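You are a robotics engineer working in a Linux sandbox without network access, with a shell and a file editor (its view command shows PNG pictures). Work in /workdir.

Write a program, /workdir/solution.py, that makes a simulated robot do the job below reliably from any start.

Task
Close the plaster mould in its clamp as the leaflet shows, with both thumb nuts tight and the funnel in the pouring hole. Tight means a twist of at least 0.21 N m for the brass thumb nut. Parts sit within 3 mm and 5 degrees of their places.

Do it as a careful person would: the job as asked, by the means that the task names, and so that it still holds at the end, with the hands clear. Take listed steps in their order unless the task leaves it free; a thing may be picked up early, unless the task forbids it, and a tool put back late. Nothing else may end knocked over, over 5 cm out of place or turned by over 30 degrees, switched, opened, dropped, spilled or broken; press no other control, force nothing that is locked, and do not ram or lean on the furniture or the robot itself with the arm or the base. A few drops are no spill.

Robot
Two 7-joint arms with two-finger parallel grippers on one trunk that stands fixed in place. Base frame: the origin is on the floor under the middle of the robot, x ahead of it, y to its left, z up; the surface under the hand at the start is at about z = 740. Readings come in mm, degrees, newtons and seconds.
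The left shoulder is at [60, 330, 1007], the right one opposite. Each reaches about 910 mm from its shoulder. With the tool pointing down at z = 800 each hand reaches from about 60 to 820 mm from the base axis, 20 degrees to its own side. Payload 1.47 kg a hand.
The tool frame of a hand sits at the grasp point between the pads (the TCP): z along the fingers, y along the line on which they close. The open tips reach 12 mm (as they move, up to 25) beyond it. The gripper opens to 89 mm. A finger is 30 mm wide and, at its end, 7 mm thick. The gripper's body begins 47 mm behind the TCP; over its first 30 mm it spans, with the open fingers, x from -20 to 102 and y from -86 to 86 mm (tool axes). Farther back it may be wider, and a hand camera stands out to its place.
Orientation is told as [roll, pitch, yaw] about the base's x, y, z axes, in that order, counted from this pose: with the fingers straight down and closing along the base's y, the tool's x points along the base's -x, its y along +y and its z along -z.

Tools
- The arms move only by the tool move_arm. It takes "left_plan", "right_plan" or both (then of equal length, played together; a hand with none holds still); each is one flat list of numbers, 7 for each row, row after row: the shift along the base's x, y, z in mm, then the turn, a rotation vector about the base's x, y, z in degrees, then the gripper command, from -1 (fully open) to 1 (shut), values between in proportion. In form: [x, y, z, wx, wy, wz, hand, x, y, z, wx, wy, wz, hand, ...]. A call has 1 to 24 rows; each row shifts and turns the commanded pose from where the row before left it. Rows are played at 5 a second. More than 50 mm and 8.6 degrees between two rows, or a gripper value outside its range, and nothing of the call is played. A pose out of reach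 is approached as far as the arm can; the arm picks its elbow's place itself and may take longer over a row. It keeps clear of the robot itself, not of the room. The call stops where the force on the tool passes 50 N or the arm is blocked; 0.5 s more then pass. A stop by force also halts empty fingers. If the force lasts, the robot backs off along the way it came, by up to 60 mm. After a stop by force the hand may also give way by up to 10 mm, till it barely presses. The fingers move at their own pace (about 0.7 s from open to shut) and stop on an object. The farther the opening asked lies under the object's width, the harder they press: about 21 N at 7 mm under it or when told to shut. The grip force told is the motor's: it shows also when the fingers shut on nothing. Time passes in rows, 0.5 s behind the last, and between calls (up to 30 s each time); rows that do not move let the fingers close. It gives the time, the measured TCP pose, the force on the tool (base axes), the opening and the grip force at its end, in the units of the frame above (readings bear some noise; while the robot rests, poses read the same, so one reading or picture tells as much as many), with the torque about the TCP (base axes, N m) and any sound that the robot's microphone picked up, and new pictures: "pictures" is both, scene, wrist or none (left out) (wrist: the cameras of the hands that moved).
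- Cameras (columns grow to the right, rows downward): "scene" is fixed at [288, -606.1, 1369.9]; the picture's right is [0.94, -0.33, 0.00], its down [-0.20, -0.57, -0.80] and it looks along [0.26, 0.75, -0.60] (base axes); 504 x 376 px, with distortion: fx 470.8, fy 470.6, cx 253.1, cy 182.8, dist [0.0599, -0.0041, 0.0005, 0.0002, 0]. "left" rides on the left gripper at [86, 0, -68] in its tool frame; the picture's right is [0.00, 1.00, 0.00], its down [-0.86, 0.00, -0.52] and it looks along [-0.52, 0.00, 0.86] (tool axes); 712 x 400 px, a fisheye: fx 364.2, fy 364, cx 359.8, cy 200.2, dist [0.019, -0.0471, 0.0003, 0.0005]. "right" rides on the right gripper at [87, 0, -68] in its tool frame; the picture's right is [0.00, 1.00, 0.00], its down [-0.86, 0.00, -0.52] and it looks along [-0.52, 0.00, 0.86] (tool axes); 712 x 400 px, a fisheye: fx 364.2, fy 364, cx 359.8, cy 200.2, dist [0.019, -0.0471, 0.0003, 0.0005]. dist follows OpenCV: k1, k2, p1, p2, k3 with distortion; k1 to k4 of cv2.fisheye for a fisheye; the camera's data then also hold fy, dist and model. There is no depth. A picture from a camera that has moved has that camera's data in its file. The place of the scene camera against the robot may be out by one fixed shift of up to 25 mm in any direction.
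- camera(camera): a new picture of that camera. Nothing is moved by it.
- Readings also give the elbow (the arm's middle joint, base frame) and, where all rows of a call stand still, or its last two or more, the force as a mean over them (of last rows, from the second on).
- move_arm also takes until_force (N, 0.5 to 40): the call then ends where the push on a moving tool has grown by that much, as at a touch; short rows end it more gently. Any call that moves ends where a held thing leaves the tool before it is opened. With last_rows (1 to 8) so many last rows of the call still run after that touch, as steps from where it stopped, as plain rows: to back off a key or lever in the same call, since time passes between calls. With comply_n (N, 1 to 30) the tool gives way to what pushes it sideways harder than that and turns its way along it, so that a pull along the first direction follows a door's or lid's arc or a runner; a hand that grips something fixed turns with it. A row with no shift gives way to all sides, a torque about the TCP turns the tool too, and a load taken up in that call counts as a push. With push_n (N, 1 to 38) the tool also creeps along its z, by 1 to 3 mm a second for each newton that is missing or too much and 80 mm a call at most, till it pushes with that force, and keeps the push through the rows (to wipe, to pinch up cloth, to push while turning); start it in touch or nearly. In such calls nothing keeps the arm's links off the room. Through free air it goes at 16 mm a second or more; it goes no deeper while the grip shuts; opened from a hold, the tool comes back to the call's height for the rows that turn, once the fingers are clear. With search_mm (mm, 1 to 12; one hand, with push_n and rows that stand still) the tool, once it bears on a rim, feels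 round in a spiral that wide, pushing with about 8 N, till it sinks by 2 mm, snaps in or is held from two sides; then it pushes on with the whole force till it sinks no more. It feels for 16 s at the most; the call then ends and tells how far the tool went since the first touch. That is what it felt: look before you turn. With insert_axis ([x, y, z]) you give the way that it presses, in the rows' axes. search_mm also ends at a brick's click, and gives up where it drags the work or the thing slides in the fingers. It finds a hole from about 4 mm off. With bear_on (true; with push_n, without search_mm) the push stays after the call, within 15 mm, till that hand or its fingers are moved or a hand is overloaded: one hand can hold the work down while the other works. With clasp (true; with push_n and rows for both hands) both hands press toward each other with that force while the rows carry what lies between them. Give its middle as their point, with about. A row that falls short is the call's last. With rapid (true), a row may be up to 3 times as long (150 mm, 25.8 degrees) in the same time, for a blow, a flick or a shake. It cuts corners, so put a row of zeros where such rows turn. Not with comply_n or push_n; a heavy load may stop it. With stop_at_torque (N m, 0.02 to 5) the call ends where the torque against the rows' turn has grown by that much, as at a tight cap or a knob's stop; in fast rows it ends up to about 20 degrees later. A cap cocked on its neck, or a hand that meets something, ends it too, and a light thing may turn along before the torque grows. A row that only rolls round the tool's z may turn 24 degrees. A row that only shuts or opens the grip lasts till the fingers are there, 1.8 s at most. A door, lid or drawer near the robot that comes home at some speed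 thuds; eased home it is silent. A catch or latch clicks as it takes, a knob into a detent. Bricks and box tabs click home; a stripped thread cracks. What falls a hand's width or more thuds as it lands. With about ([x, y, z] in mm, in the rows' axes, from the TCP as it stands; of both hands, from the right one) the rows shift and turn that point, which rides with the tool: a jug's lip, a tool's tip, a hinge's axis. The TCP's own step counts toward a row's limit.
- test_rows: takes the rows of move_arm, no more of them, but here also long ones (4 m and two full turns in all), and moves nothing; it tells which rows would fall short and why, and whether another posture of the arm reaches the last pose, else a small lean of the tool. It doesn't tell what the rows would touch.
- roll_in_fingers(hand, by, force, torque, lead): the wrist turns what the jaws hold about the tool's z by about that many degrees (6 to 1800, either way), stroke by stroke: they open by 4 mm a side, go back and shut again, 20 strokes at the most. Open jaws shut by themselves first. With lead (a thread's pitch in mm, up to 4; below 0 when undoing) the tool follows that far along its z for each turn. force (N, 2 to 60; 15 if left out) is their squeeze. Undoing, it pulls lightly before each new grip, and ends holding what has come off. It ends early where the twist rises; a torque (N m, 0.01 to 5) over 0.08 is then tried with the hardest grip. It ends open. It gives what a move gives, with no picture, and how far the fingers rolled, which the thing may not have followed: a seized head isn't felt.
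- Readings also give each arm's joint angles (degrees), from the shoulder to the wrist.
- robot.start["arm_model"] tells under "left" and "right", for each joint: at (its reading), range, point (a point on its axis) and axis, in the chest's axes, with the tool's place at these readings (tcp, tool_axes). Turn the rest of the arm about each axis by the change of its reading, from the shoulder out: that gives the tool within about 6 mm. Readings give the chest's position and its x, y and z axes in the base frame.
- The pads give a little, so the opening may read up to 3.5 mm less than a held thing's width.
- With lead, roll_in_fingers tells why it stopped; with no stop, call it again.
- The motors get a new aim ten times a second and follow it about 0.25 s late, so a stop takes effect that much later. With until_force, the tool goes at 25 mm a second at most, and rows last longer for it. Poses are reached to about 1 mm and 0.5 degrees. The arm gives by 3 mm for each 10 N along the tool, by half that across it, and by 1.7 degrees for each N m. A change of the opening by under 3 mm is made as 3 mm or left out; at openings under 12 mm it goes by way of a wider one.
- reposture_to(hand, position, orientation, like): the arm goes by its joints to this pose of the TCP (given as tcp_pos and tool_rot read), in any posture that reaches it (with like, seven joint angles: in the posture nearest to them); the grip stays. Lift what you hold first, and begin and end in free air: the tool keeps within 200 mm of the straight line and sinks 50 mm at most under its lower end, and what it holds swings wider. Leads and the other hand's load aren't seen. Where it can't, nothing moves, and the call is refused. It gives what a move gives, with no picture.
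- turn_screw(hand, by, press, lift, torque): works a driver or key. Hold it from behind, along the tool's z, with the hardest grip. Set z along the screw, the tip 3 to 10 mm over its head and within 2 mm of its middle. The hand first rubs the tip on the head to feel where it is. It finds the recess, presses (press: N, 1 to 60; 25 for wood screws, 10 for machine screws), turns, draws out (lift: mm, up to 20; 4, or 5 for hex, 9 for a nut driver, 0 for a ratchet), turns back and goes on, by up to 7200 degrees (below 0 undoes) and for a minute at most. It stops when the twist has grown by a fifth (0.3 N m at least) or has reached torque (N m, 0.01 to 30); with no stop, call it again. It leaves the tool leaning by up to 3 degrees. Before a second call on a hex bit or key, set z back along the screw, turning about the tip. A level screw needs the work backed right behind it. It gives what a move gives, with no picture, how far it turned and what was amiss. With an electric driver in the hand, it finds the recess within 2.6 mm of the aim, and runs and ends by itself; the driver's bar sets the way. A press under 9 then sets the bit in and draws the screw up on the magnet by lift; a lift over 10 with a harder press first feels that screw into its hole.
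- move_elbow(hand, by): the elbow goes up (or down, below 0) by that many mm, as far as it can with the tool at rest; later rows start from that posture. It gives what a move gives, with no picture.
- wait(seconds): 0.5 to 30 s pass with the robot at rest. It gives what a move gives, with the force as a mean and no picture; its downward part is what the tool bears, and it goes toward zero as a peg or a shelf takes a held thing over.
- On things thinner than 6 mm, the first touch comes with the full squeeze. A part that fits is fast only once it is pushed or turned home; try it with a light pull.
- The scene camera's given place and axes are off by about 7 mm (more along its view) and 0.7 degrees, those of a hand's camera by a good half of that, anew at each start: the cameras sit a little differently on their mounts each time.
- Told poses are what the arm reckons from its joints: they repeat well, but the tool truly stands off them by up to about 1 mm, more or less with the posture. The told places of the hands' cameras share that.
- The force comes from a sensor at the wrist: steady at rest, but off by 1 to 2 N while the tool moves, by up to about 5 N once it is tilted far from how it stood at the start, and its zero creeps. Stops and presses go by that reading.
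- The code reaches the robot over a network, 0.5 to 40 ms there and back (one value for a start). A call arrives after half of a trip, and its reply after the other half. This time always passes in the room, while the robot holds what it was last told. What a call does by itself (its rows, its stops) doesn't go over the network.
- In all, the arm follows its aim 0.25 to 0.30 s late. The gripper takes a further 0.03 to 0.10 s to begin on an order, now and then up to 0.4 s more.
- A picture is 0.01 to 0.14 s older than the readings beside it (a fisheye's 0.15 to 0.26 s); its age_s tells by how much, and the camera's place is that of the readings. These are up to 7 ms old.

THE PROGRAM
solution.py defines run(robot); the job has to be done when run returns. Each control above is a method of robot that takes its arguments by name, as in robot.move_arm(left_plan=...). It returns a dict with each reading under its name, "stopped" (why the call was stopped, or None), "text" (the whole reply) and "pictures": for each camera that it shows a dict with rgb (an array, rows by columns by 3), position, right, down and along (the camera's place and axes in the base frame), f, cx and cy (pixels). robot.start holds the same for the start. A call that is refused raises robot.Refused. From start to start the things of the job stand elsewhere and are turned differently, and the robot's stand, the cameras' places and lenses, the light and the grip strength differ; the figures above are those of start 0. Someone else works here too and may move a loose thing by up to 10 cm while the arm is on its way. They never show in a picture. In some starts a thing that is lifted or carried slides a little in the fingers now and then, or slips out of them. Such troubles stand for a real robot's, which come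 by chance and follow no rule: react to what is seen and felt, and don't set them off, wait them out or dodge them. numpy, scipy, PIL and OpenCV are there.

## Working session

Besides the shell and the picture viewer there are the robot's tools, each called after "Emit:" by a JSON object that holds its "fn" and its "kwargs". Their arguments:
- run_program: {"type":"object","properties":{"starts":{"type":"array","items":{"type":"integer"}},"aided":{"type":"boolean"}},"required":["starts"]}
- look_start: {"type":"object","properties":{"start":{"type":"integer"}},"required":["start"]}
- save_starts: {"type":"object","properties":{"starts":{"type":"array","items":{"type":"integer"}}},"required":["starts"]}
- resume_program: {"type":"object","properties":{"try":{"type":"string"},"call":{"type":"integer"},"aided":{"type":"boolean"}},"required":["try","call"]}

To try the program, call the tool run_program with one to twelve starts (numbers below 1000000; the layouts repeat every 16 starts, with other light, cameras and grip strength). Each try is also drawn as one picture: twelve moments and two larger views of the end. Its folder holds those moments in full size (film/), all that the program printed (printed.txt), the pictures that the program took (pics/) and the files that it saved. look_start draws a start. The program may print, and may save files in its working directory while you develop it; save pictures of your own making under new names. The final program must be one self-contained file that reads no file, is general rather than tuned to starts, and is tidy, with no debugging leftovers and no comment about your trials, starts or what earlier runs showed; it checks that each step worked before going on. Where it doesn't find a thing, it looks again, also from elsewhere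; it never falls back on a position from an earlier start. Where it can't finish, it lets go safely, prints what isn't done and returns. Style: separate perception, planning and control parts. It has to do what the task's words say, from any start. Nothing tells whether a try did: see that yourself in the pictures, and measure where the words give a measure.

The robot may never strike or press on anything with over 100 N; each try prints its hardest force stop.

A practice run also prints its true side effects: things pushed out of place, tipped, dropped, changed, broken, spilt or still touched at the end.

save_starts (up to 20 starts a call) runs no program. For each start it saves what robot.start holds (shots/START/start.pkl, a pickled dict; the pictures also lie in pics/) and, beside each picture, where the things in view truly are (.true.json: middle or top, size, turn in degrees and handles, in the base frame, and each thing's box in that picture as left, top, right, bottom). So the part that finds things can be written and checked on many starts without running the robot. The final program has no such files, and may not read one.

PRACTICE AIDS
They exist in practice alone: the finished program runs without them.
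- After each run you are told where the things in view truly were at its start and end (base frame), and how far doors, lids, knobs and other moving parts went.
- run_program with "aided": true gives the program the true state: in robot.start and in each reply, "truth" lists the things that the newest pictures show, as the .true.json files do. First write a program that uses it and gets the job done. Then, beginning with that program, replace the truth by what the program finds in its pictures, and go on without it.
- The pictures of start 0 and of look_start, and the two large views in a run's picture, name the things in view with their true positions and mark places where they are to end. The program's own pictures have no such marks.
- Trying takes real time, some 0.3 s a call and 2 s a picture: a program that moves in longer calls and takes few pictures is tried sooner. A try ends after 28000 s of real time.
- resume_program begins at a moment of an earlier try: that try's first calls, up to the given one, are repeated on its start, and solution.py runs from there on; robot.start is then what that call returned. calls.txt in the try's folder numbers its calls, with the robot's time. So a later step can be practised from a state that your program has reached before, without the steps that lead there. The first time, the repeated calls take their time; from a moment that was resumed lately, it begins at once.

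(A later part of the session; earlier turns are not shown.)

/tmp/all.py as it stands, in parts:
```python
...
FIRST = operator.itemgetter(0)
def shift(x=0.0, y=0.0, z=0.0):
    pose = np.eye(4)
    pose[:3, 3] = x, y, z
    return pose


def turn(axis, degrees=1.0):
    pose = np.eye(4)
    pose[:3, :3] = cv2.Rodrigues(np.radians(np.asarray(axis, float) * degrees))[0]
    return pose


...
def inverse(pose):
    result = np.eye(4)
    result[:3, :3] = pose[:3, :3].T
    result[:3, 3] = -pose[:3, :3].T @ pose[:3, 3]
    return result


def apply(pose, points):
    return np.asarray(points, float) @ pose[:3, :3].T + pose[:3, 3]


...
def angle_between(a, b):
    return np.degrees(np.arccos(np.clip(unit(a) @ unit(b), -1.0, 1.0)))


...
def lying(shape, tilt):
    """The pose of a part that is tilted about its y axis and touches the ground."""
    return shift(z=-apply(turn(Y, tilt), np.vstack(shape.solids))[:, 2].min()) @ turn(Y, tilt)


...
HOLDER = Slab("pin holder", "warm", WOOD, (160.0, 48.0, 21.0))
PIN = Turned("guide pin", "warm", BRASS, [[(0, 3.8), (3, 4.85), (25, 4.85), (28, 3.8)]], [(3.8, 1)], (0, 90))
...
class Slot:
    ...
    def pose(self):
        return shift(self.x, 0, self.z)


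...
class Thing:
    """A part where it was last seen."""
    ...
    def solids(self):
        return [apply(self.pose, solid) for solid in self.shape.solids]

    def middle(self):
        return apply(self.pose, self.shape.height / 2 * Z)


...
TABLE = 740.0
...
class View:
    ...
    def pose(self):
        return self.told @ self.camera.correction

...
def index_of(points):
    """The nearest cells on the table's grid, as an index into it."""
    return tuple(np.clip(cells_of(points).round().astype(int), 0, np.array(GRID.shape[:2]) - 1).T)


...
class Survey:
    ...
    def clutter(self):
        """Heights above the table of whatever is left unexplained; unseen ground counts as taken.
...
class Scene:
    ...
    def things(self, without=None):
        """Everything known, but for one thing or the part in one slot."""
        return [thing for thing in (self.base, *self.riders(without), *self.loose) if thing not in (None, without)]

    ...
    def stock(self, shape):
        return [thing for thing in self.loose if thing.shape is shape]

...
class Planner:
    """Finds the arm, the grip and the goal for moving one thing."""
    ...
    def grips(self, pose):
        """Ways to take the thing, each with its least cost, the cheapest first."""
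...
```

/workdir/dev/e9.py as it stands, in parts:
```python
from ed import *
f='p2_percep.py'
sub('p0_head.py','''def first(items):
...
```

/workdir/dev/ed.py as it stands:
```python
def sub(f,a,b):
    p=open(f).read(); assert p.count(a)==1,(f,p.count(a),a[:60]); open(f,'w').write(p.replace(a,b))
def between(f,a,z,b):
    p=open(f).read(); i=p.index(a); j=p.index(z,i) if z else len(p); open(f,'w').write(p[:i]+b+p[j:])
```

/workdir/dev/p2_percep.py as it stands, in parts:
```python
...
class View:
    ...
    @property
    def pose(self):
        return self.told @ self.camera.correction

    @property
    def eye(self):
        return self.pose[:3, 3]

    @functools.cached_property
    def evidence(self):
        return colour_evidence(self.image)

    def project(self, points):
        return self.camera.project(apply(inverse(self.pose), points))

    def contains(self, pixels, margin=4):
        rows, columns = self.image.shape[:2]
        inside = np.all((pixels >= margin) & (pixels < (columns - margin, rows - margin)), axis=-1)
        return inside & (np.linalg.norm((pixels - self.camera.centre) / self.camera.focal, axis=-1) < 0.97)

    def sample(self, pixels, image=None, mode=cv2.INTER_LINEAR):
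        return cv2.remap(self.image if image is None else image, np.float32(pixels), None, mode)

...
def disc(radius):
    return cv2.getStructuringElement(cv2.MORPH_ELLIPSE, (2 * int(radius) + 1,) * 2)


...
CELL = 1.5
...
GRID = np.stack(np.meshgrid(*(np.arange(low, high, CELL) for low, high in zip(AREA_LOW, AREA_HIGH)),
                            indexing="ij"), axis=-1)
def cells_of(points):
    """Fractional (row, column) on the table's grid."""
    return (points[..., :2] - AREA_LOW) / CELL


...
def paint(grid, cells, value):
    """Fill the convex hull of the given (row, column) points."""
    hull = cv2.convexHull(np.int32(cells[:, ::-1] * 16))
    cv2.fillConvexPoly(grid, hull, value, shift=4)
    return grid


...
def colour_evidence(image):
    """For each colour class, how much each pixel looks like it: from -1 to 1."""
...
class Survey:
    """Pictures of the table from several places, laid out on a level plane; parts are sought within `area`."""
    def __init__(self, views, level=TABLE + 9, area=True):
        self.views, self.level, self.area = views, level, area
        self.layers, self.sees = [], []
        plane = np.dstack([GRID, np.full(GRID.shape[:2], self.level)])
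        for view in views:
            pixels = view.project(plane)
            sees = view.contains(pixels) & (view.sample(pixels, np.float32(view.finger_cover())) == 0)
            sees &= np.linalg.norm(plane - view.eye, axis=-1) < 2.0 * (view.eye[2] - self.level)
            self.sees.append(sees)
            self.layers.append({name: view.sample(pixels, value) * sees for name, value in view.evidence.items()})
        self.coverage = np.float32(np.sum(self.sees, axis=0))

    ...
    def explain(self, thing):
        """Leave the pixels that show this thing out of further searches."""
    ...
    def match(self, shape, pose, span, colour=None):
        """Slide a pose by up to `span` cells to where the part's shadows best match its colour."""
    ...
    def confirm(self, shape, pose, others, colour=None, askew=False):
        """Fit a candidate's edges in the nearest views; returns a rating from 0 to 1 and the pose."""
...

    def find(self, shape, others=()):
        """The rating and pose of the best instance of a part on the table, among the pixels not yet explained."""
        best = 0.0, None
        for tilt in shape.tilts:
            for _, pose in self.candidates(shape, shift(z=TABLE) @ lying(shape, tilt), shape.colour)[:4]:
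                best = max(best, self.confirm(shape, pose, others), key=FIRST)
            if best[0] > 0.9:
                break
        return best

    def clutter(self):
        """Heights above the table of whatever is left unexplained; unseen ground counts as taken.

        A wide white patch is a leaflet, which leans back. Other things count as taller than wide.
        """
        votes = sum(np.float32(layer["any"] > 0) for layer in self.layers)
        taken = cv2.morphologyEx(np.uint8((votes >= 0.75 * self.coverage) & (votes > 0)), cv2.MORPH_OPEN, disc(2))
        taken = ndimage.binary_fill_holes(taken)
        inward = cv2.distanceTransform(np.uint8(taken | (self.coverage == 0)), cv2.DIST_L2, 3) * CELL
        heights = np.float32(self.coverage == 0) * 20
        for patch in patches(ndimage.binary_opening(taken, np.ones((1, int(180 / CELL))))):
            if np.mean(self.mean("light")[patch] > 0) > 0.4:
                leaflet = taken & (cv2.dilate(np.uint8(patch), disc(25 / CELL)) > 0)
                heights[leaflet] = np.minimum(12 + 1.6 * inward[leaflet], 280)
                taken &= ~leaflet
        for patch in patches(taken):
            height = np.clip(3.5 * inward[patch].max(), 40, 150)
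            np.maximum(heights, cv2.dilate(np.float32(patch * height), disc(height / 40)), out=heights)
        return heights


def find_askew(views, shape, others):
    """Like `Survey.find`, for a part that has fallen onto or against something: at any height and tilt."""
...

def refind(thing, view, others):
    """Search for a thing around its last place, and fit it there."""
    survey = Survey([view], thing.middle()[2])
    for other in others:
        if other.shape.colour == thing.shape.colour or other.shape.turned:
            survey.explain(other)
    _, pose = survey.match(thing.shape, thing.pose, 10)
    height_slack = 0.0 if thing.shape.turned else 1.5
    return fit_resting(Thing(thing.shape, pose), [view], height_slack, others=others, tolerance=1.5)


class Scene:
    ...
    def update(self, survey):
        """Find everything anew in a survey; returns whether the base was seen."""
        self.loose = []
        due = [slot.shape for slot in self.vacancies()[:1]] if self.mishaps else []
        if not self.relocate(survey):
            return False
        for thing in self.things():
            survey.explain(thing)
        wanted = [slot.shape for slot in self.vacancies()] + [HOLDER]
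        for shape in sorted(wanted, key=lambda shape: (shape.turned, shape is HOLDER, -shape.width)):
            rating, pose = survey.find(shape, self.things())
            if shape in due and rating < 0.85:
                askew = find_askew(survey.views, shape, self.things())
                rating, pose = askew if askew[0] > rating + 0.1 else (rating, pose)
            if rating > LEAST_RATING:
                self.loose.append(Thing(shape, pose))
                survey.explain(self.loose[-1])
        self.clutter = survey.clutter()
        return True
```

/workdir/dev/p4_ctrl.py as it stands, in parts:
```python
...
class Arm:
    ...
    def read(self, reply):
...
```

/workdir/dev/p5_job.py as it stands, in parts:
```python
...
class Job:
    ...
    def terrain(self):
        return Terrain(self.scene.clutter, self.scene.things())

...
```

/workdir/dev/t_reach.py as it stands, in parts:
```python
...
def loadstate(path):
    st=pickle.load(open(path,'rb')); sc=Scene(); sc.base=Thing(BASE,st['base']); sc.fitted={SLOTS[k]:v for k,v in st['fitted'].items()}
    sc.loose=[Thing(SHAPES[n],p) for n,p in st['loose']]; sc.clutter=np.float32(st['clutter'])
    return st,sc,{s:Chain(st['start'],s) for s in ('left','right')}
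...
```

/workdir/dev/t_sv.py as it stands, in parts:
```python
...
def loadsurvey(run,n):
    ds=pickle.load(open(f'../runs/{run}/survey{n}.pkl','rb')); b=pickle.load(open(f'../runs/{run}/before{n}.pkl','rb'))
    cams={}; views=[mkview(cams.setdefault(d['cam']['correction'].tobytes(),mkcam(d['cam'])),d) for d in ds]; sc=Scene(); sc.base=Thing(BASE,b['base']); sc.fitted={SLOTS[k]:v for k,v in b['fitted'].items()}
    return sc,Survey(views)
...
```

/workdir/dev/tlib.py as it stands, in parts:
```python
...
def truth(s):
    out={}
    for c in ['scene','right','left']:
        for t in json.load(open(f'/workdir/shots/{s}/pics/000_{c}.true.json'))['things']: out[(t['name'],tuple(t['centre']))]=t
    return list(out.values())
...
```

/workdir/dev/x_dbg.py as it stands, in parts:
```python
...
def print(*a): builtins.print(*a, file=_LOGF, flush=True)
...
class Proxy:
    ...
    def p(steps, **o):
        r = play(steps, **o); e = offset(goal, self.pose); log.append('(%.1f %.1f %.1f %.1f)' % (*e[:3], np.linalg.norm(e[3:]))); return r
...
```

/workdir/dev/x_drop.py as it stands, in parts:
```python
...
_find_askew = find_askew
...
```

```bash
cd /workdir/dev; cat x_dbg.py x_drop.py t_q.py t_sv.py t_v.py t_as.py ed.py tlib.py; sed -n 1,40p t_reach.py
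```

```text
import pickle, time, sys, builtins
_LOGF = open('log.txt', 'w')
def print(*a): builtins.print(*a, file=_LOGF, flush=True)
say = builtins.print
np.set_printoptions(precision=2, suppress=True, linewidth=170)
class Proxy:
    def __init__(self, robot): self._r = robot; self.n = 0; self.start = robot.start; self.Refused = robot.Refused
    def __getattr__(self, k):
        f = getattr(self._r, k)
        def g(**kw):
            self.n += 1
            return f(**kw)
        return g
ROBOT = [None]; QUIET = [False]; NPIC = [0]
def overlay(view, shape, pose, others, name):
    rel = inverse(view.pose) @ pose
    tr = trace_edges(view, shape, rel, 2, others)
    if not len(tr.points): return
    px = view.camera.project(apply(rel, tr.points)); ok = tr.found & (np.abs(tr.misses(view.camera, rel)) < 1.5)
    lo = np.maximum(px.min(0) - 40, 0).astype(int); hi = np.minimum(px.max(0) + 40, (712, 400)).astype(int)
    k = int(np.clip(700 / (hi - lo).max(), 1, 6))
    im = cv2.resize(np.uint8(np.clip(view.image[lo[1]:hi[1], lo[0]:hi[0], ::-1], 0, 255)), None, fx=k, fy=k, interpolation=cv2.INTER_CUBIC)
    for p, o in zip(px, ok): cv2.circle(im, tuple(int(v) for v in ((p - lo + 0.5) * k - 0.5).round()), 1, (0, 255, 0) if o else (0, 0, 255), -1)
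    cv2.imwrite(name, im)
_fit_pose = fit_pose
def fit_pose(shape, pose, views, slack, reaches=(8, 5, 3, 2, 2), others=(), axes=None, tolerance=1.0):
    fit = _fit_pose(shape, pose, views, slack, reaches, others, axes, tolerance)
    if tolerance != 1.8 and views and not QUIET[0]: record(shape, pose, views, fit, slack, reaches, others, axes)
    return fit
def record(shape, pose, views, fit, slack, reaches, others, axes):
    if True:
        NPIC[0] += 1; name = f'f{NPIC[0]:03d}_{shape.name.split()[0 if "half" in shape.name else -1]}'
        A = np.eye(4) if axes is None else axes
        mid = shift(z=shape.height / 2); d = offset(inverse(A) @ pose @ mid, inverse(A) @ fit.pose @ mid)
        print(f'   [{ROBOT[0].n}] {name} {"hand" if axes is not None else "rest"} d={d} s={fit.support:.2f} n={fit.count}')
        overlay(views[0], shape, fit.pose, others, name + '.png')
        v = views[0]
        pickle.dump(dict(shape=shape.name, pose=pose, fit=fit.pose, slack=slack, reaches=reaches, axes=axes, others=[(o.shape.name, o.pose) for o in others],
                         view=dict(told=v.told, rgb=np.uint8((v.image / v.camera.gains).round()), opening=v.opening), cam=dict(v.camera.__dict__)), open(name + '.pkl', 'wb'))
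SHAPES = {s.name: s for s in (BASE, BLUE, PINK, BAR, HOLDER, PIN, NUT, FUNNEL)}
SLOTS = [s for st in STEPS for s in st]
def save_state(job, extra=None):
    sc = job.scene
    st = dict(start={k: v for k, v in ROBOT[0].start.items() if k != 'truth'}, n=ROBOT[0].n, active=job.active and job.active.side, extra=extra, tight=job.tight, mishaps=sc.mishaps,
              arms={s: dict(datum=a.datum, aim=a.aim, asked=a.asked_opening, load=a.load and (a.load.shape.name, a.load.pose), cam=dict(a.camera.__dict__)) for s, a in job.arms.items()},
              base=sc.base.pose, fitted={SLOTS.index(k): v for k, v in sc.fitted.items()}, loose=[(t.shape.name, t.pose) for t in sc.loose], clutter=np.float16(sc.clutter))
    pickle.dump(st, open(f'state{ROBOT[0].n}.pkl', 'wb')); print('STATE', ROBOT[0].n)
def load_state(robot, path):
    st = pickle.load(open(path, 'rb')); now = robot.start; robot.start = st['start']; robot.n = st['n']
    job = Job(robot); sc = job.scene
    for s, a in job.arms.items():
        d = st['arms'][s]; a.datum = d['datum']; a.aim = d['aim']; a.asked_opening = d['asked']; a.camera.__dict__.update(d['cam']); a.calibrated = True; a.load = d.get('load') and Thing(SHAPES[d['load'][0]], d['load'][1])
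    for a in job.arms.values(): a.rest()
    job.active = job.arms[st['active']]
    for a in job.arms.values(): a.parked = a is not job.active
    sc.base = Thing(BASE, st['base']); sc.fitted = {SLOTS[k]: v for k, v in st['fitted'].items()}
    sc.loose = [Thing(SHAPES[n], p) for n, p in st['loose']]; sc.clutter = np.float32(st['clutter'])
    job.tight = st.get('tight', False); sc.mishaps = st.get('mishaps', [])
    return job, st['extra']
_settle = Arm.settle
def settle(self, goal, *a, **kw):
    log = []; play = self.play
    def p(steps, **o):
        r = play(steps, **o); e = offset(goal, self.pose); log.append('(%.1f %.1f %.1f %.1f)' % (*e[:3], np.linalg.norm(e[3:]))); return r
    self.play = p
    try: _settle(self, goal, *a, **kw)
    finally: del self.play
    print('   settle', ''.join(log))
Arm.settle = settle

LOG = []
def note(*a):
    line = ' '.join(str(x) for x in a); LOG.append(line); print(f'[{ROBOT[0].n}]', line)
def wrap(cls, name, before=None, after=None):
    f = getattr(cls, name)
    def g(self, *a, **k):
        if before: before(self, *a, **k)
        r = f(self, *a, **k)
        if after: after(self, r, *a, **k)
        return r
    setattr(cls, name, g)
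tilt_of = lambda tool: angle_between(tool[:3, 2], -Z)
short = lambda shape: shape.name.split()[0 if 'half' in shape.name else -1]
_plan_step = plan_step
def plan_step(chains, scene, slots):
    t = time.process_time(); m = _plan_step(chains, scene, slots); t = time.process_time() - t
    if isinstance(m, Slide): note(f'{short(m.thing.shape)}:{m.side[0]} SLIDE {m.by.round()} t{tilt_of(m.tool):.0f} {t:.0f}s')
    elif m: note(f'{short(m.thing.shape)}:{m.side[0]}' + (f' c{m.cost:.0f}' if m.cost > 2 else '') + (f' t{tilt_of(m.pick):.0f}/{tilt_of(m.goal.pose @ m.grip):.0f}' if tilt_of(m.pick) > 1 else '') + ('' if m.goal.slot else f' STAGE{m.goal.pose[:2,3].round()} up{m.goal.pose[2,2]:.1f}') + (f' {t:.0f}s' if t > 5 else ''))
    return m
def dump_views(views, name):
    pickle.dump([dict(told=v.told, rgb=np.uint8((v.image / v.camera.gains).round()), opening=v.opening, cam=dict(v.camera.__dict__)) for v in views], open(name, 'wb'))
def after_update(self, r, survey):
    note('survey', r, 'missing', sorted(set(short(s.shape) for s in self.vacancies() if sum(t.shape is s.shape for t in self.loose) < sum(o.shape is s.shape for o in self.vacancies()))))
    for t in self.loose: print('      ', t.shape.name, t.middle().round(1), f'yaw {heading(t.pose):.0f} up {t.pose[2,2]:.2f}')
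def before_update(self, survey):
    dump_views(survey.views, f'survey{ROBOT[0].n}.pkl')
    pickle.dump(dict(base=self.base.pose, fitted={SLOTS.index(k): v for k, v in self.fitted.items()}), open(f'before{ROBOT[0].n}.pkl', 'wb'))
wrap(Scene, 'update', before_update, after_update)
wrap(Job, 'survey', None, lambda self, r, *a: save_state(self))
wrap(Job, 'leave', None, lambda self, r, *a: save_state(self))
wrap(Job, 'set_down', None, lambda self, r, *a: save_state(self))
wrap(Arm, 'press', lambda self, *a, **k: setattr(self, 'z1', self.pose), lambda self, r, *a, **k: print('   press', offset(self.z1, self.pose), self.force, self.reply['stopped']))
wrap(Arm, 'seek', lambda self: setattr(self, 'z0', self.pose), lambda self, r: note('seek', offset(self.z0, self.pose)[:3].round(1)))
wrap(Arm, 'screw', None, lambda self, r, d, t: (note(f'scr{r[0]:.0f}' + (f'/{r[1]}' if r[1] else '') + (f' ({self.reply["stopped"]})' if self.reply["stopped"] and not r[1] else ''))))
wrap(Arm, 'feel', None, lambda self, r, goal, *a, **k: print(f'   feel {r}', offset(goal, self.pose), self.force))
_fit_held = fit_held
def fit_held(load, view, others=()):
    QUIET[0] = True; fit = _fit_held(load, view, others); QUIET[0] = False
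    record(load.shape.held(view.opening), view.tool @ load.pose, [view], Fit(view.tool @ fit.pose, fit.support, fit.count), 'held', (), others, view.tool)
    mid = shift(z=load.shape.height / 2); d = offset(load.pose @ mid, fit.pose @ mid)
    if np.linalg.norm(d) > 1.2: note('slid', d.round(1), f's{fit.support:.2f}')
    return fit
_init = Trouble.__init__
def trouble_init(self, *a): _init(self, *a); note('!!', *a)
Trouble.__init__ = trouble_init
def summary():
    say(' | '.join(LOG))
_run = run
def run(robot):
    ROBOT[0] = Proxy(robot)
    try: _run(ROBOT[0])
    finally: summary()


RNG = np.random.default_rng(); DROPPED = set(); DROP_ONLY = None
_carry = Job.carry
def carry(self, arm, goal):
    _carry(self, arm, goal)
    shape = arm.load.shape; key = (shape.name, len(self.scene.fitted))
    if goal[2, 3] > TABLE + 8 and np.linalg.norm((goal - self.scene.base.pose)[:2, 3]) < 70 and key not in DROPPED and (DROP_ONLY is None or shape in DROP_ONLY):
        DROPPED.add(key)
        d = RNG.uniform(0, 50) * turn(Z, RNG.uniform(0, 360))[:3, 0]
        try: arm.go(moved(arm.aim, np.r_[d, 0, 0, RNG.uniform(-12, 12)]))
        except Trouble: pass
        arm.grip(shape.width + 20); arm.load = None; arm.rest(); arm.rise()
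        r = ROBOT[0].camera(camera=arm.side)
        key = {'blue half': 'blue', 'pink half': 'pink'}.get(shape.name, shape.name)
        for t in r.get('truth', []):
            if key in t['name']: print('   TRUTH', t['name'], t['centre'], 'yaw', t['yaw'], 'tilt', t['tilt'], t['foot_top_z'])
        raise Trouble('DROP')
Job.carry = carry
_find_askew = find_askew
def find_askew(views, shape, others):
    t = time.process_time(); r = _find_askew(views, shape, others)
    note(f'askew {r[0]:.2f}' + ('' if r[1] is None else f' z{Thing(shape, r[1]).middle()[2] - TABLE:.0f} t{angle_between(r[1][:3, 2], Z):.0f}'))
    return r
__name__='x'
exec(open('t_reach.py').read())
st,sc,ch=loadstate('../runs/031_start132/state394.pkl')
pin=sc.stock(PIN)[0]; print(pin.pose, sc.clutter[index_of(pin.middle()+ring(20,0,8))])
P=Planner(ch,sc,pin)
for least,same,pick,grip in P.grips(pin.pose)[:24]:
    print(round(least,1),pick[:3,3].round(),P.terrain.crowding(apply(pick,P.skin)),[P.pose_cost(s,pick,80) for s in ch])
exec(open('tlib.py').read())
SLOTS=[s for st in STEPS for s in st]
def loadsurvey(run,n):
    ds=pickle.load(open(f'../runs/{run}/survey{n}.pkl','rb')); b=pickle.load(open(f'../runs/{run}/before{n}.pkl','rb'))
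    cams={}; views=[mkview(cams.setdefault(d['cam']['correction'].tobytes(),mkcam(d['cam'])),d) for d in ds]; sc=Scene(); sc.base=Thing(BASE,b['base']); sc.fitted={SLOTS[k]:v for k,v in b['fitted'].items()}
    return sc,Survey(views)
if __name__=='__main__':
    conf=Survey.confirm
    def c(self,shape,pose,others):
        r,p=conf(self,shape,pose,others)
        if shape is PIN:
            m=self.match(shape,p,0)[0]; print('   pin',Thing(shape,p).middle().round(1),'up %.0f rating %.2f match %.2f support %.2f'%(p[2,2],r,m,r*r/max(m,1e-3)),len(self.watchers(p[:3,3])))
        return r,p
    Survey.confirm=c
    for a in sys.argv[1:]:
        run,n=a.split(':'); sc,sv=loadsurvey('023_start'+run,n); print(a); sc.update(sv)
        print([(t.shape.name,t.middle().round(0)) for t in sc.loose if t.shape in (PIN,NUT)])
__name__='x'
exec(open('t_sv.py').read())
rows=[]
for a in sys.argv[1:]:
    run,n,*p=a.split(':'); p=np.array(p,float)
    sc,sv=loadsurvey(run,n)
    vs=[v for k,v in enumerate(sv.views) if sv.sees[k][index_of(p)]]; vs.sort(key=lambda v:np.linalg.norm(v.eye-p))
    near=sv.nearest(p)
    top,bot=[],[]
    for v in (vs*2)[:9]:
        c=v.project(p); f=lambda im:cv2.resize(cv2.getRectSubPix(np.float32(im),(72,72),tuple(map(float,c))),(144,144),interpolation=cv2.INTER_CUBIC)
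        im=np.uint8(np.clip(f(v.image[...,::-1].copy()),0,255))
        if v in near: cv2.circle(im,(6,6),4,(0,255,0),-1)
        top.append(im); bot.append(np.dstack([np.uint8(np.clip(f(v.evidence['brass'])*127+127,0,255))]*3))
    rows+=[np.hstack(top),np.hstack(bot)]
cv2.imwrite('/tmp/m.png',np.vstack(rows))
__name__='x'
exec(open('t_sv.py').read())
sc,sv=loadsurvey('025_start117',109); t=time.time(); sc.update(sv); print(len(sc.loose),time.time()-t)
for th in sc.loose:
    if th.shape is HOLDER: continue
    t=time.time(); r,p=find_askew(sv.views,th.shape,[o for o in sc.things() if o is not th]); dt=time.time()-t
    r2,p2=find_askew(sv.views,th.shape,sc.things()) if th.shape.turned else (0,None)
    print(th.shape.name,th.middle().round(1),'%.2f'%r,Thing(th.shape,p).middle().round(1),p[2,:3],'%.0fs'%dt,'| false %.2f'%r2,p2 is not None and p2[:3,3])
def sub(f,a,b):
    p=open(f).read(); assert p.count(a)==1,(f,p.count(a),a[:60]); open(f,'w').write(p.replace(a,b))
def between(f,a,z,b):
    p=open(f).read(); i=p.index(a); j=p.index(z,i) if z else len(p); open(f,'w').write(p[:i]+b+p[j:])
import sys,time,pickle,json,re
src=''.join(open(f'/workdir/dev/{n}.py').read() for n in ('p0_head','p1_parts','p2_percep','p3_plan')); exec(compile(src,'all','exec'))
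open('/tmp/all.py','w').write(src)
np.set_printoptions(precision=2,suppress=True,linewidth=170)
def truth(s):
    out={}
    for c in ['scene','right','left']:
        for t in json.load(open(f'/workdir/shots/{s}/pics/000_{c}.true.json'))['things']: out[(t['name'],tuple(t['centre']))]=t
    return list(out.values())
def mkcam(d):
    c=Camera.__new__(Camera); c.__dict__.update(d); return c
def mkview(c,d):
    v=View.__new__(View); v.camera=c; v.opening=d['opening']; v.told=d['told']; v.image=np.float32(d['rgb'])*c.gains; return v
def load(s):
    d=pickle.load(open(f'/workdir/surveys/{s}.pkl','rb')); out={}
    for side in d:
        c=mkcam(d[side]['cam'])
        out[side]=dict(cam=c,cal=[mkview(c,x) for x in d[side]['cal']],sur=[mkview(c,x) for x in d[side]['sur']],base=d[side]['base'])
    return out
KEY={'clamp base':'clamp base','blue half':'blue','pink half':'pink','clamp bar':'clamp bar','pin holder':'pin holder','guide pin':'guide pin','thumb nut':'thumb nut','funnel':'funnel'}
SHAPES = {s.name: s for s in (BASE, BLUE, PINK, BAR, HOLDER, PIN, NUT, FUNNEL)}
def loadfit(path):
    d=pickle.load(open(path,'rb')); d['v']=mkview(mkcam(d['cam']),d['view']); d['shape']=SHAPES[d['shape']]; d['others']=[Thing(SHAPES[n],p) for n,p in d['others']]; return d
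def overlay(view, shape, pose, others, name=None, size=700):
    rel = inverse(view.pose) @ pose
    tr = trace_edges(view, shape, rel, 2, others)
    px = view.camera.project(apply(rel, tr.points)); ok = tr.found & (np.abs(tr.misses(view.camera, rel)) < 1.5)
    lo = np.maximum(px.min(0) - 40, 0).astype(int); hi = np.minimum(px.max(0) + 40, (712, 400)).astype(int)
    k = int(np.clip(size / (hi - lo).max(), 1, 6))
    im = cv2.resize(np.uint8(np.clip(view.image[lo[1]:hi[1], lo[0]:hi[0], ::-1], 0, 255)), None, fx=k, fy=k, interpolation=cv2.INTER_CUBIC)
    for p, o in zip(px, ok): cv2.circle(im, tuple(int(v) for v in ((p - lo + 0.5) * k - 0.5).round()), 1, (0, 255, 0) if o else (0, 0, 255), -1)
    if name: cv2.imwrite(name, im)
    return im
exec(open('tlib.py').read())
SLOTS=[s for st in STEPS for s in st]
def loadstate(path):
    st=pickle.load(open(path,'rb')); sc=Scene(); sc.base=Thing(BASE,st['base']); sc.fitted={SLOTS[k]:v for k,v in st['fitted'].items()}
    sc.loose=[Thing(SHAPES[n],p) for n,p in st['loose']]; sc.clutter=np.float32(st['clutter'])
    return st,sc,{s:Chain(st['start'],s) for s in ('left','right')}
if __name__=='__main__':
    st,sc,ch=loadstate('../runs/023_start112/state602.pkl'); print(st['grips'], sc.base.pose[:3,3], heading(sc.base.pose))
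    for k,(side,yaw) in st['grips'].items():
        t=plan_nut_grip(sc,SLOTS[k],yaw); c=ch[side]
        for p in (t,shift(z=40)@t,c.overhead(shift(z=40)@t)): print(k,side,p[:3,3],np.linalg.norm(apply(p,-WRIST_LENGTH*Z)-c.shoulder).round(1),c.solve(p))
    st,sc,ch=loadstate('../runs/023_start101/state300.pkl')
    m=plan_step(ch,sc,[SLOTS[4]]); c=ch[m.side]
    for p in (m.pick,shift(z=80)@m.pick,c.overhead(shift(z=80)@m.pick)): print(m.side,p[:3,3],np.linalg.norm(apply(p,-WRIST_LENGTH*Z)-c.shoulder).round(1),c.solve(p))
    print(c.limits.T)
```

```bash
cd /workdir/dev; cat > t_q.py <<'E'
__name__='x'
exec(open('t_reach.py').read())
st,sc,ch=loadstate('../runs/031_start132/state394.pkl')
pin=sc.stock(PIN)[0]; print(pin.pose, apply(inverse(sc.base.pose),pin.pose[:3,3]), sc.fitted.keys())
print([ (t.shape.name,t.middle().round()) for t in sc.things()])
P=Planner(ch,sc,pin)
for least,same,pick,grip in P.grips(pin.pose)[:24:2]:
    pts=apply(pick,P.skin); h=pts[:,2]-TABLE-P.terrain.grown[0][index_of(pts)]
    k=h.argmin(); print(round(least,1),pick[:3,3].round(),h.min().round(1),P.skin[k],pts[k].round(),sc.clutter[index_of(pts[k])],P.terrain.grown[0][index_of(pts[k])])
E
python3 t_q.py; grep -h "TRUTH\|askew\|!!" ../runs/031_start132/log.txt | head -40
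```

```text
[[   0.83   -0.55   -0.03  488.84]
 [   0.55    0.83   -0.02 -124.91]
 [   0.04    0.      1.    752.59]
 [   0.      0.      0.      1.  ]] [-62.8   23.65  12.16] dict_keys([Slot(shape=<x.Slab object at 0x7f92fadb0440>, x=0, z=12, entry=4.0, guide=<x.Plate object at 0x7f92fadb01a0>, start=0.0), Slot(shape=<x.Turned object at 0x7f92fadb0590>, x=33.0, z=18.0, entry=12.0, guide=<x.Slab object at 0x7f92fadb0440>, start=0.0)])
[('clamp base', array([525., -68., 746.])), ('blue half', array([525., -68., 761.])), ('guide pin', array([532., -37., 772.])), ('pink half', array([ 588., -246.,  749.])), ('clamp bar', array([ 699., -205.,  745.])), ('pin holder', array([635., 156., 750.])), ('funnel', array([416., 105., 760.])), ('thumb nut', array([507., 219., 748.])), ('thumb nut', array([653., -69., 748.])), ('guide pin', array([ 488., -125.,  767.]))]
0.0 [ 488. -125.  792.] -42.0 [-15.   -18.35  25.78] [ 511. -132.  766.] 0.0 68.42978
0.0 [ 488. -125.  792.] -42.0 [ -7.5  -18.35  25.78] [ 508. -127.  766.] 0.0 68.42978
0.0 [ 488. -125.  792.] -42.0 [  3.75 -18.35  25.78] [ 507. -128.  766.] 0.0 68.42978
0.0 [ 488. -125.  792.] -42.0 [ 15.   -18.35  25.78] [ 512. -128.  766.] 0.0 68.42978
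0.0 [ 488. -125.  792.] -4.0 [ -7.5  -18.35  25.78] [ 490. -106.  766.] 0.0 30.43083
0.0 [ 488. -125.  792.] -4.0 [  3.75 -18.35  25.78] [ 491. -107.  766.] 0.0 30.43083
0.0 [ 488. -125.  792.] -42.0 [15.   13.02 25.78] [ 508. -128.  766.] 0.0 68.42978
0.0 [ 488. -125.  792.] -42.0 [ 7.5  18.35 25.78] [ 508. -127.  766.] 0.0 68.42978
0.0 [ 488. -125.  792.] -42.0 [-7.5  18.35 25.78] [ 507. -132.  766.] 0.0 68.42978
0.0 [ 488. -125.  792.] -42.0 [-15.    13.02  25.78] [ 507. -131.  766.] 0.0 68.42978
0.0 [ 488. -125.  792.] -4.0 [ 3.75 18.35 25.78] [ 493. -107.  766.] 0.0 30.43083
0.0 [ 488. -125.  792.] -4.0 [-15.    15.68  25.78] [ 502. -109.  766.] 0.0 30.43083
   TRUTH blue mould half [540.0, -65.0, 766.0] yaw -97.0 tilt 0 [757.0, 775.0]
[130] !! DROP
[175] askew 0.87 z26 t1
   TRUTH brass guide pin [486.0, -18.0, 757.0] yaw 76.0 tilt 91 [751.0, 763.0]
   TRUTH brass guide pin [700.0, 281.0, 754.0] yaw 12.0 tilt 0 [740.0, 768.0]
[227] !! DROP
[272] askew 0.81 z17 t81
   TRUTH brass guide pin [488.0, -126.0, 766.0] yaw 171.0 tilt 0 [752.0, 780.0]
   TRUTH brass guide pin [532.0, -35.0, 772.0] yaw -60.0 tilt 0 [758.0, 786.0]
[349] !! DROP
[394] askew 0.72 z27 t2
[394] !! no guide pin is seen within reach
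[438] askew 0.70 z27 t3
[438] !! no guide pin is seen within reach
[482] askew 0.66 z26 t5
[482] !! no guide pin is seen within reach
[526] askew 0.74 z26 t4
[526] !! no guide pin is seen within reach
[570] askew 0.67 z27 t4
[570] !! no guide pin is seen within reach
[614] askew 0.65 z26 t6
[614] !! no guide pin is seen within reach
[658] askew 0.72 z26 t3
[658] !! no guide pin is seen within reach
[702] askew 0.70 z27 t5
[702] !! no guide pin is seen within reach
[746] askew 0.65 z26 t5
[746] !! no guide pin is seen within reach
[790] askew 0.72 z26 t4
[790] !! no guide pin is seen within reach
[834] askew 0.68 z27 t4
[834] !! no guide pin is seen within reach
[878] askew 0.64 z26 t5
[878] !! no guide pin is seen within reach
```

```bash
cd /workdir/dev; sed -i 's/(vs\*2)\[:9\]/(vs*9)[:9]/' t_v.py; ls ../runs/031_start129/survey* ../runs/031_start130/survey*; grep -h "TRUTH\|askew\|!!" ../runs/031_start129/log.txt | head -40; python3 t_v.py 031_start129:276:405:41:757 031_start130:1168:538:-12:759 031_start132:394:488:-126:766 031_start132:272:486:-18:757
```

```text
../runs/031_start129/survey109.pkl
../runs/031_start129/survey176.pkl
../runs/031_start129/survey276.pkl
../runs/031_start129/survey356.pkl
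../runs/031_start129/survey400.pkl
../runs/031_start129/survey457.pkl
../runs/031_start129/survey501.pkl
../runs/031_start129/survey545.pkl
../runs/031_start129/survey589.pkl
../runs/031_start129/survey633.pkl
../runs/031_start129/survey692.pkl
../runs/031_start129/survey742.pkl
../runs/031_start129/survey786.pkl
../runs/031_start129/survey830.pkl
../runs/031_start129/survey874.pkl
../runs/031_start130/survey1054.pkl
../runs/031_start130/survey109.pkl
../runs/031_start130/survey1168.pkl
../runs/031_start130/survey1219.pkl
../runs/031_start130/survey1270.pkl
../runs/031_start130/survey1322.pkl
../runs/031_start130/survey1380.pkl
../runs/031_start130/survey1499.pkl
../runs/031_start130/survey1705.pkl
../runs/031_start130/survey175.pkl
../runs/031_start130/survey1763.pkl
../runs/031_start130/survey1821.pkl
../runs/031_start130/survey285.pkl
../runs/031_start130/survey383.pkl
../runs/031_start130/survey481.pkl
../runs/031_start130/survey562.pkl
../runs/031_start130/survey618.pkl
../runs/031_start130/survey715.pkl
../runs/031_start130/survey782.pkl
../runs/031_start130/survey879.pkl
../runs/031_start130/survey995.pkl
   TRUTH blue mould half [446.0, 50.0, 766.0] yaw -165.0 tilt 0 [757.0, 775.0]
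[131] !! DROP
[176] askew 0.90 z26 t1
   TRUTH brass guide pin [405.0, 41.0, 757.0] yaw -150.0 tilt 90 [752.0, 762.0]
[231] !! DROP
[276] askew 0.68 z14 t70
[311] !! no guide pin is seen within reach
[356] askew 0.70 z13 t65
[356] !! no guide pin is seen within reach
[400] askew 0.71 z19 t72
[411] !! the guide pin is not where it was
[457] askew 0.69 z17 t45
[457] !! no guide pin is seen within reach
[501] askew 0.70 z13 t65
[501] !! no guide pin is seen within reach
[545] askew 0.68 z9 t32
[545] !! no guide pin is seen within reach
[589] askew 0.71 z14 t70
[589] !! no guide pin is seen within reach
[633] askew 0.68 z20 t72
[646] !! the guide pin is not where it was
[692] askew 0.69 z80 t36
[697] !! the guide pin is not where it was
[742] askew 0.74 z10 t93
[742] !! no guide pin is seen within reach
[786] askew 0.67 z7 t3
[786] !! no guide pin is seen within reach
[830] askew 0.68 z13 t59
[830] !! no guide pin is seen within reach
[874] askew 0.72 z9 t92
[874] !! no guide pin is seen within reach
```

View /tmp/m.png

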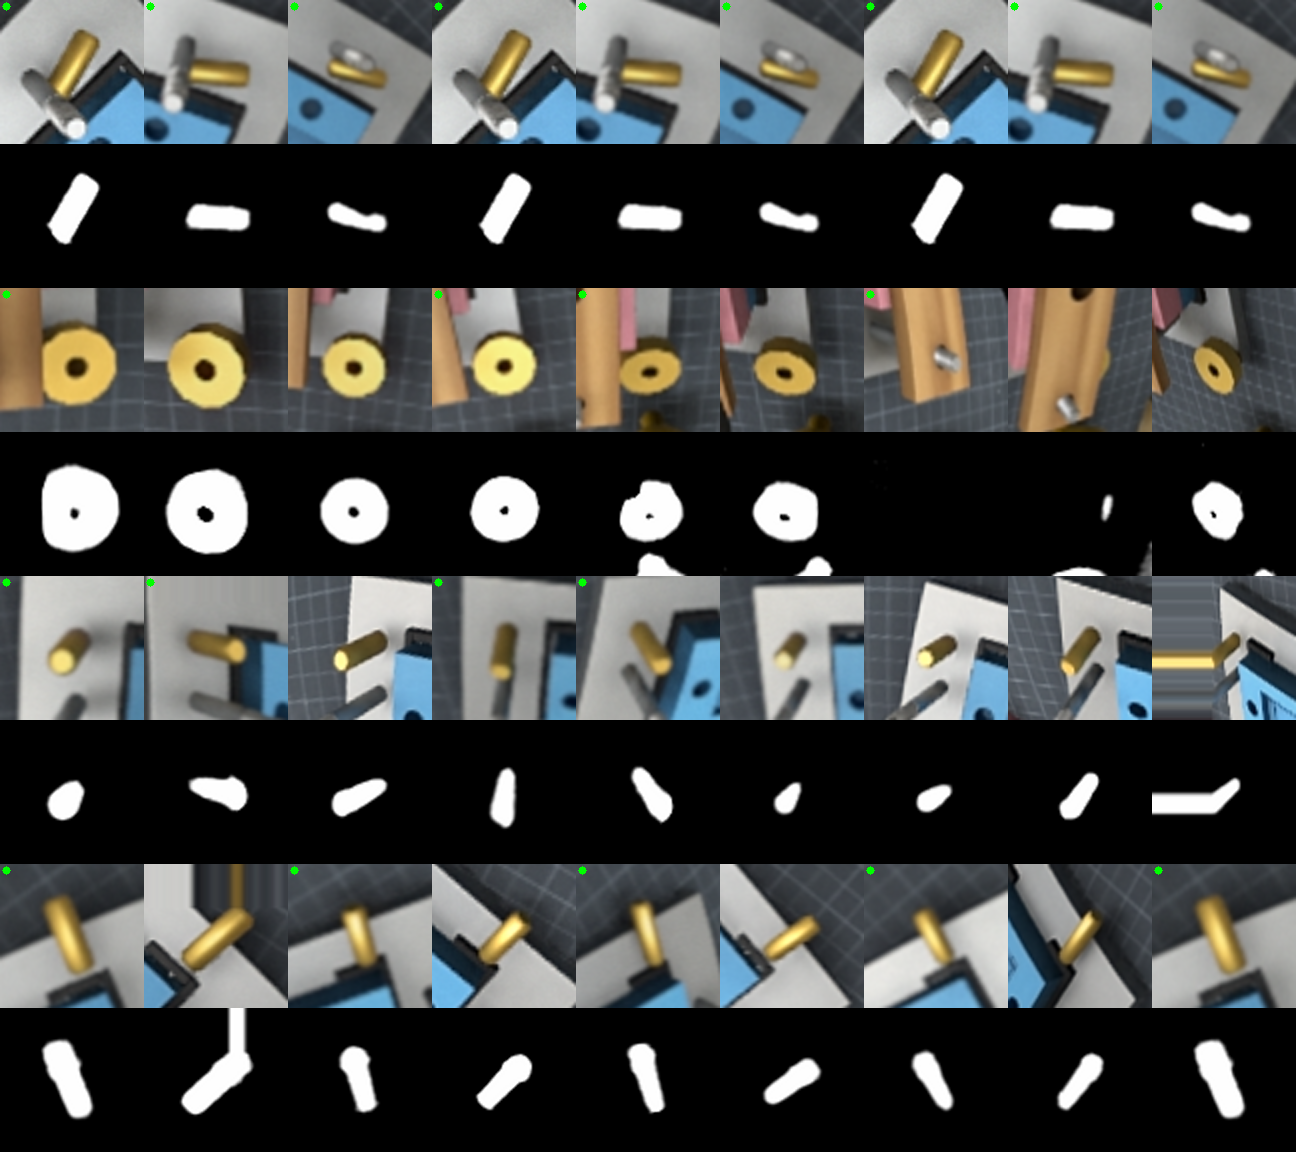

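```bash
cd /workdir/dev; cp -r /workdir/dev /workdir/dev_bak4; cat > /tmp/e.py <<'E'
exec(open('ed.py').read())
sub('p2_percep.py','''    @functools.cached_property
    def evidence(self):
        return colour_evidence(self.image)

''','')
sub('p2_percep.py','''            self.layers.append({name: view.sample(pixels, value) * sees for name, value in view.evidence.items()})
''','''            evidence = colour_evidence(view.image)
            self.layers.append({name: view.sample(pixels, value) * sees for name, value in evidence.items()})
''')
sub('p2_percep.py','''    def find(self, shape, others=()):
        """The rating and pose of the best instance of a part on the table, among the pixels not yet explained."""
        best = 0.0, None
        for tilt in shape.tilts:
            for _, pose in self.candidates(shape, shift(z=TABLE) @ lying(shape, tilt), shape.colour)[:4]:
                best = max(best, self.confirm(shape, pose, others), key=FIRST)
''','''    def find(self, shape, others=(), ground=TABLE, colour=None):
        """The rating and pose of the best instance of a part on level ground, among the pixels not yet explained."""
        best = 0.0, None
        for tilt in shape.tilts:
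            for _, pose in self.candidates(shape, shift(z=ground) @ lying(shape, tilt), colour or shape.colour)[:4]:
                best = max(best, self.confirm(shape, pose, others, colour), key=FIRST)
''')
sub('p2_percep.py','''    def clutter(self):
''','''    def find_askew(self, shape, others, colour):
        """Like `find`, for a part at any tilt whose middle is near the survey's plane."""
        candidates = []
        for tilt in range(0, 91 if shape is PIN else 181, 30) if shape.turned else (0, 20):
            rest = shift(z=self.level) @ turn(Y, tilt) @ shift(z=-shape.height / 2)
            if apply(rest, np.vstack(shape.solids))[:, 2].min() > TABLE - 6:
                candidates += self.candidates(shape, rest, colour)[:2]
        rating, pose = max((self.confirm(shape, pose, others, colour, askew=True)
                            for _, pose in sorted(candidates, key=FIRST)[-3:]), key=FIRST, default=(0.0, None))
        if pose is not None and shape.turned:
            pose = pose @ turn(Z, np.degrees(np.arctan2(pose[2, 1], pose[2, 0])))
        return rating, pose

    def clutter(self):
''')
between('p2_percep.py','def find_askew(views','def refind(','''def find_fallen(views, shape, others):
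    """The rating and pose of a part that has fallen onto or against one of the others."""
    colour = "brass" if shape.turned else shape.colour
    supports = np.zeros(GRID.shape[:2], np.uint8)
    for other in others:
        paint(supports, cells_of(np.vstack(other.solids())), 1)
    area = cv2.dilate(supports, disc(20 / CELL)) > 0

    def survey_at(level):
        survey = Survey(views, level, area)
        for other in others:
            if other.shape.turned or other.shape is HOLDER or other.shape.colour == colour:
                survey.explain(other)
        return survey

    tops = {round(other.solids()[0][:, 2].max()) for other in others if shape.turned and not other.shape.turned}
    resting = max((survey_at(top + 9).find(shape, others, top, colour) for top in tops), key=FIRST, default=(0.0, None))
    askew = max((survey_at(TABLE + height).find_askew(shape, others, colour) for height in range(10, 95, 10)), key=FIRST)
    return askew if askew[0] > resting[0] + 0.1 else resting


''')
sub('p2_percep.py','''                askew = find_askew(survey.views, shape, self.things())
                rating, pose = askew if askew[0] > rating + 0.1 else (rating, pose)
''','''                fallen = find_fallen(survey.views, shape, self.things())
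                rating, pose = fallen if fallen[0] > rating + 0.1 else (rating, pose)
''')
sub('x_drop.py','_find_askew = find_askew\ndef find_askew(views, shape, others):\n    t = time.process_time(); r = _find_askew(views, shape, others)','_find_fallen = find_fallen\ndef find_fallen(views, shape, others):\n    t = time.process_time(); r = _find_fallen(views, shape, others)')
E
python3 /tmp/e.py
cat > t_fall.py <<'E'
__name__='x'
exec(open('t_sv.py').read())
import glob,resource
_ff=find_fallen
def find_fallen(views,shape,others):
    t=time.time(); r,p=_ff(views,shape,others)
    print('   fallen',shape.name,'%.2f'%r,p is not None and (Thing(shape,p).middle().round(1),round(angle_between(p[:3,2],Z))),'%.0fs'%(time.time()-t)); return r,p
for run in sys.argv[1:]:
    log=open(f'../runs/{run}/log.txt').read().split('\n'); truth=[]
    last=None
    for l in log:
        if 'TRUTH' in l: truth.append(l.strip())
        m=re.match(r'\[(\d+)\] askew (.*)',l)
        if m and truth:
            print(run,m[1],'was',m[2],truth); truth=[]
            sc,sv=loadsurvey(run,int(m[1])); sc.mishaps=[np.eye(4)]; sc.update(sv)
print(resource.getrusage(0).ru_maxrss/1e3,'MB')
E
ls ../runs | grep 031; (python3 t_fall.py 031_start129 031_start132 031_start134 > /tmp/a.txt 2>&1 &  python3 t_fall.py 031_start130 > /tmp/b.txt 2>&1; wait); cat /tmp/a.txt /tmp/b.txt
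```

```text
031_start129
031_start130
031_start132
031_start134
031_start129 176 was 0.90 z26 t1 ['TRUTH blue mould half [446.0, 50.0, 766.0] yaw -165.0 tilt 0 [757.0, 775.0]']
   fallen blue half 0.90 (array([446.9,  50.2, 766. ]), 1) 17s
031_start129 276 was 0.68 z14 t70 ['TRUTH brass guide pin [405.0, 41.0, 757.0] yaw -150.0 tilt 90 [752.0, 762.0]']
   fallen guide pin 0.67 (array([404.4,  41.4, 754.8]), 90) 22s
031_start132 175 was 0.87 z26 t1 ['TRUTH blue mould half [540.0, -65.0, 766.0] yaw -97.0 tilt 0 [757.0, 775.0]']
   fallen blue half 0.92 (array([538.7, -65.3, 766.7]), 1) 17s
031_start132 272 was 0.81 z17 t81 ['TRUTH brass guide pin [486.0, -18.0, 757.0] yaw 76.0 tilt 91 [751.0, 763.0]', 'TRUTH brass guide pin [700.0, 281.0, 754.0] yaw 12.0 tilt 0 [740.0, 768.0]']
   fallen guide pin 0.81 (array([485.4, -18.2, 756.8]), 90) 23s
031_start132 394 was 0.72 z27 t2 ['TRUTH brass guide pin [488.0, -126.0, 766.0] yaw 171.0 tilt 0 [752.0, 780.0]', 'TRUTH brass guide pin [532.0, -35.0, 772.0] yaw -60.0 tilt 0 [758.0, 786.0]']
   fallen guide pin 0.68 (array([ 488.5, -125.3,  766. ]), 0) 20s
031_start134 174 was 0.94 z24 t6 ['TRUTH blue mould half [563.0, 17.0, 764.0] yaw -112.0 tilt 6 [752.0, 775.0]']
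   fallen blue half 0.95 (array([562.1,  17.8, 763.8]), 6) 18s
530.46 MB
031_start130 175 was 0.92 z27 t0 ['TRUTH blue mould half [456.0, -53.0, 766.0] yaw 12.0 tilt 0 [757.0, 775.0]']
   fallen blue half 0.93 (array([455. , -52.6, 767.4]), 0) 18s
031_start130 285 was 0.81 z45 t1 ['TRUTH brass guide pin [718.0, 174.0, 754.0] yaw -20.0 tilt 0 [740.0, 768.0]', 'TRUTH brass guide pin [482.0, -70.0, 784.0] yaw -147.0 tilt 0 [770.0, 798.0]']
   fallen guide pin 0.79 (array([480.9, -70.4, 785. ]), 0) 20s
031_start130 383 was 0.86 z45 t3 ['TRUTH brass guide pin [488.0, -36.0, 784.0] yaw 11.0 tilt 0 [770.0, 798.0]', 'TRUTH brass guide pin [426.0, -54.0, 772.0] yaw 178.0 tilt 0 [758.0, 786.0]']
   fallen guide pin 0.83 (array([487. , -36.5, 785. ]), 0) 20s
031_start130 481 was 0.85 z24 t38 ['TRUTH pink mould half [484.0, -2.0, 764.0] yaw -178.0 tilt 38 [740.0, 787.0]']
   fallen pink half 0.85 (array([484.8,  -3.8, 764.3]), 38) 17s
031_start130 782 was 0.87 z66 t11 ['TRUTH clamp bar [480.0, -63.0, 806.0] yaw 2.0 tilt 11 [785.0, 826.0]']
   fallen clamp bar 0.90 (array([480.6, -64. , 806.1]), 11) 26s
031_start130 879 was 0.71 z71 t53 ['TRUTH brass thumb nut [735.0, 86.0, 747.0] yaw -89.0 tilt 0 [740.0, 755.0]', 'TRUTH brass thumb nut [522.0, -42.0, 810.0] yaw -163.0 tilt 52 [790.0, 830.0]']
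   fallen thumb nut 0.71 (array([520.8, -42. , 812. ]), 53) 21s
031_start130 1168 was 0.78 z28 t150 ['TRUTH brass thumb nut [394.0, -54.0, 806.0] yaw -92.0 tilt 0 [799.0, 814.0]', 'TRUTH brass thumb nut [538.0, -12.0, 759.0] yaw 111.0 tilt 0 [752.0, 767.0]']
   fallen thumb nut 0.74 (array([537.4, -12.3, 760.5]), 0) 25s
535.272 MB
```

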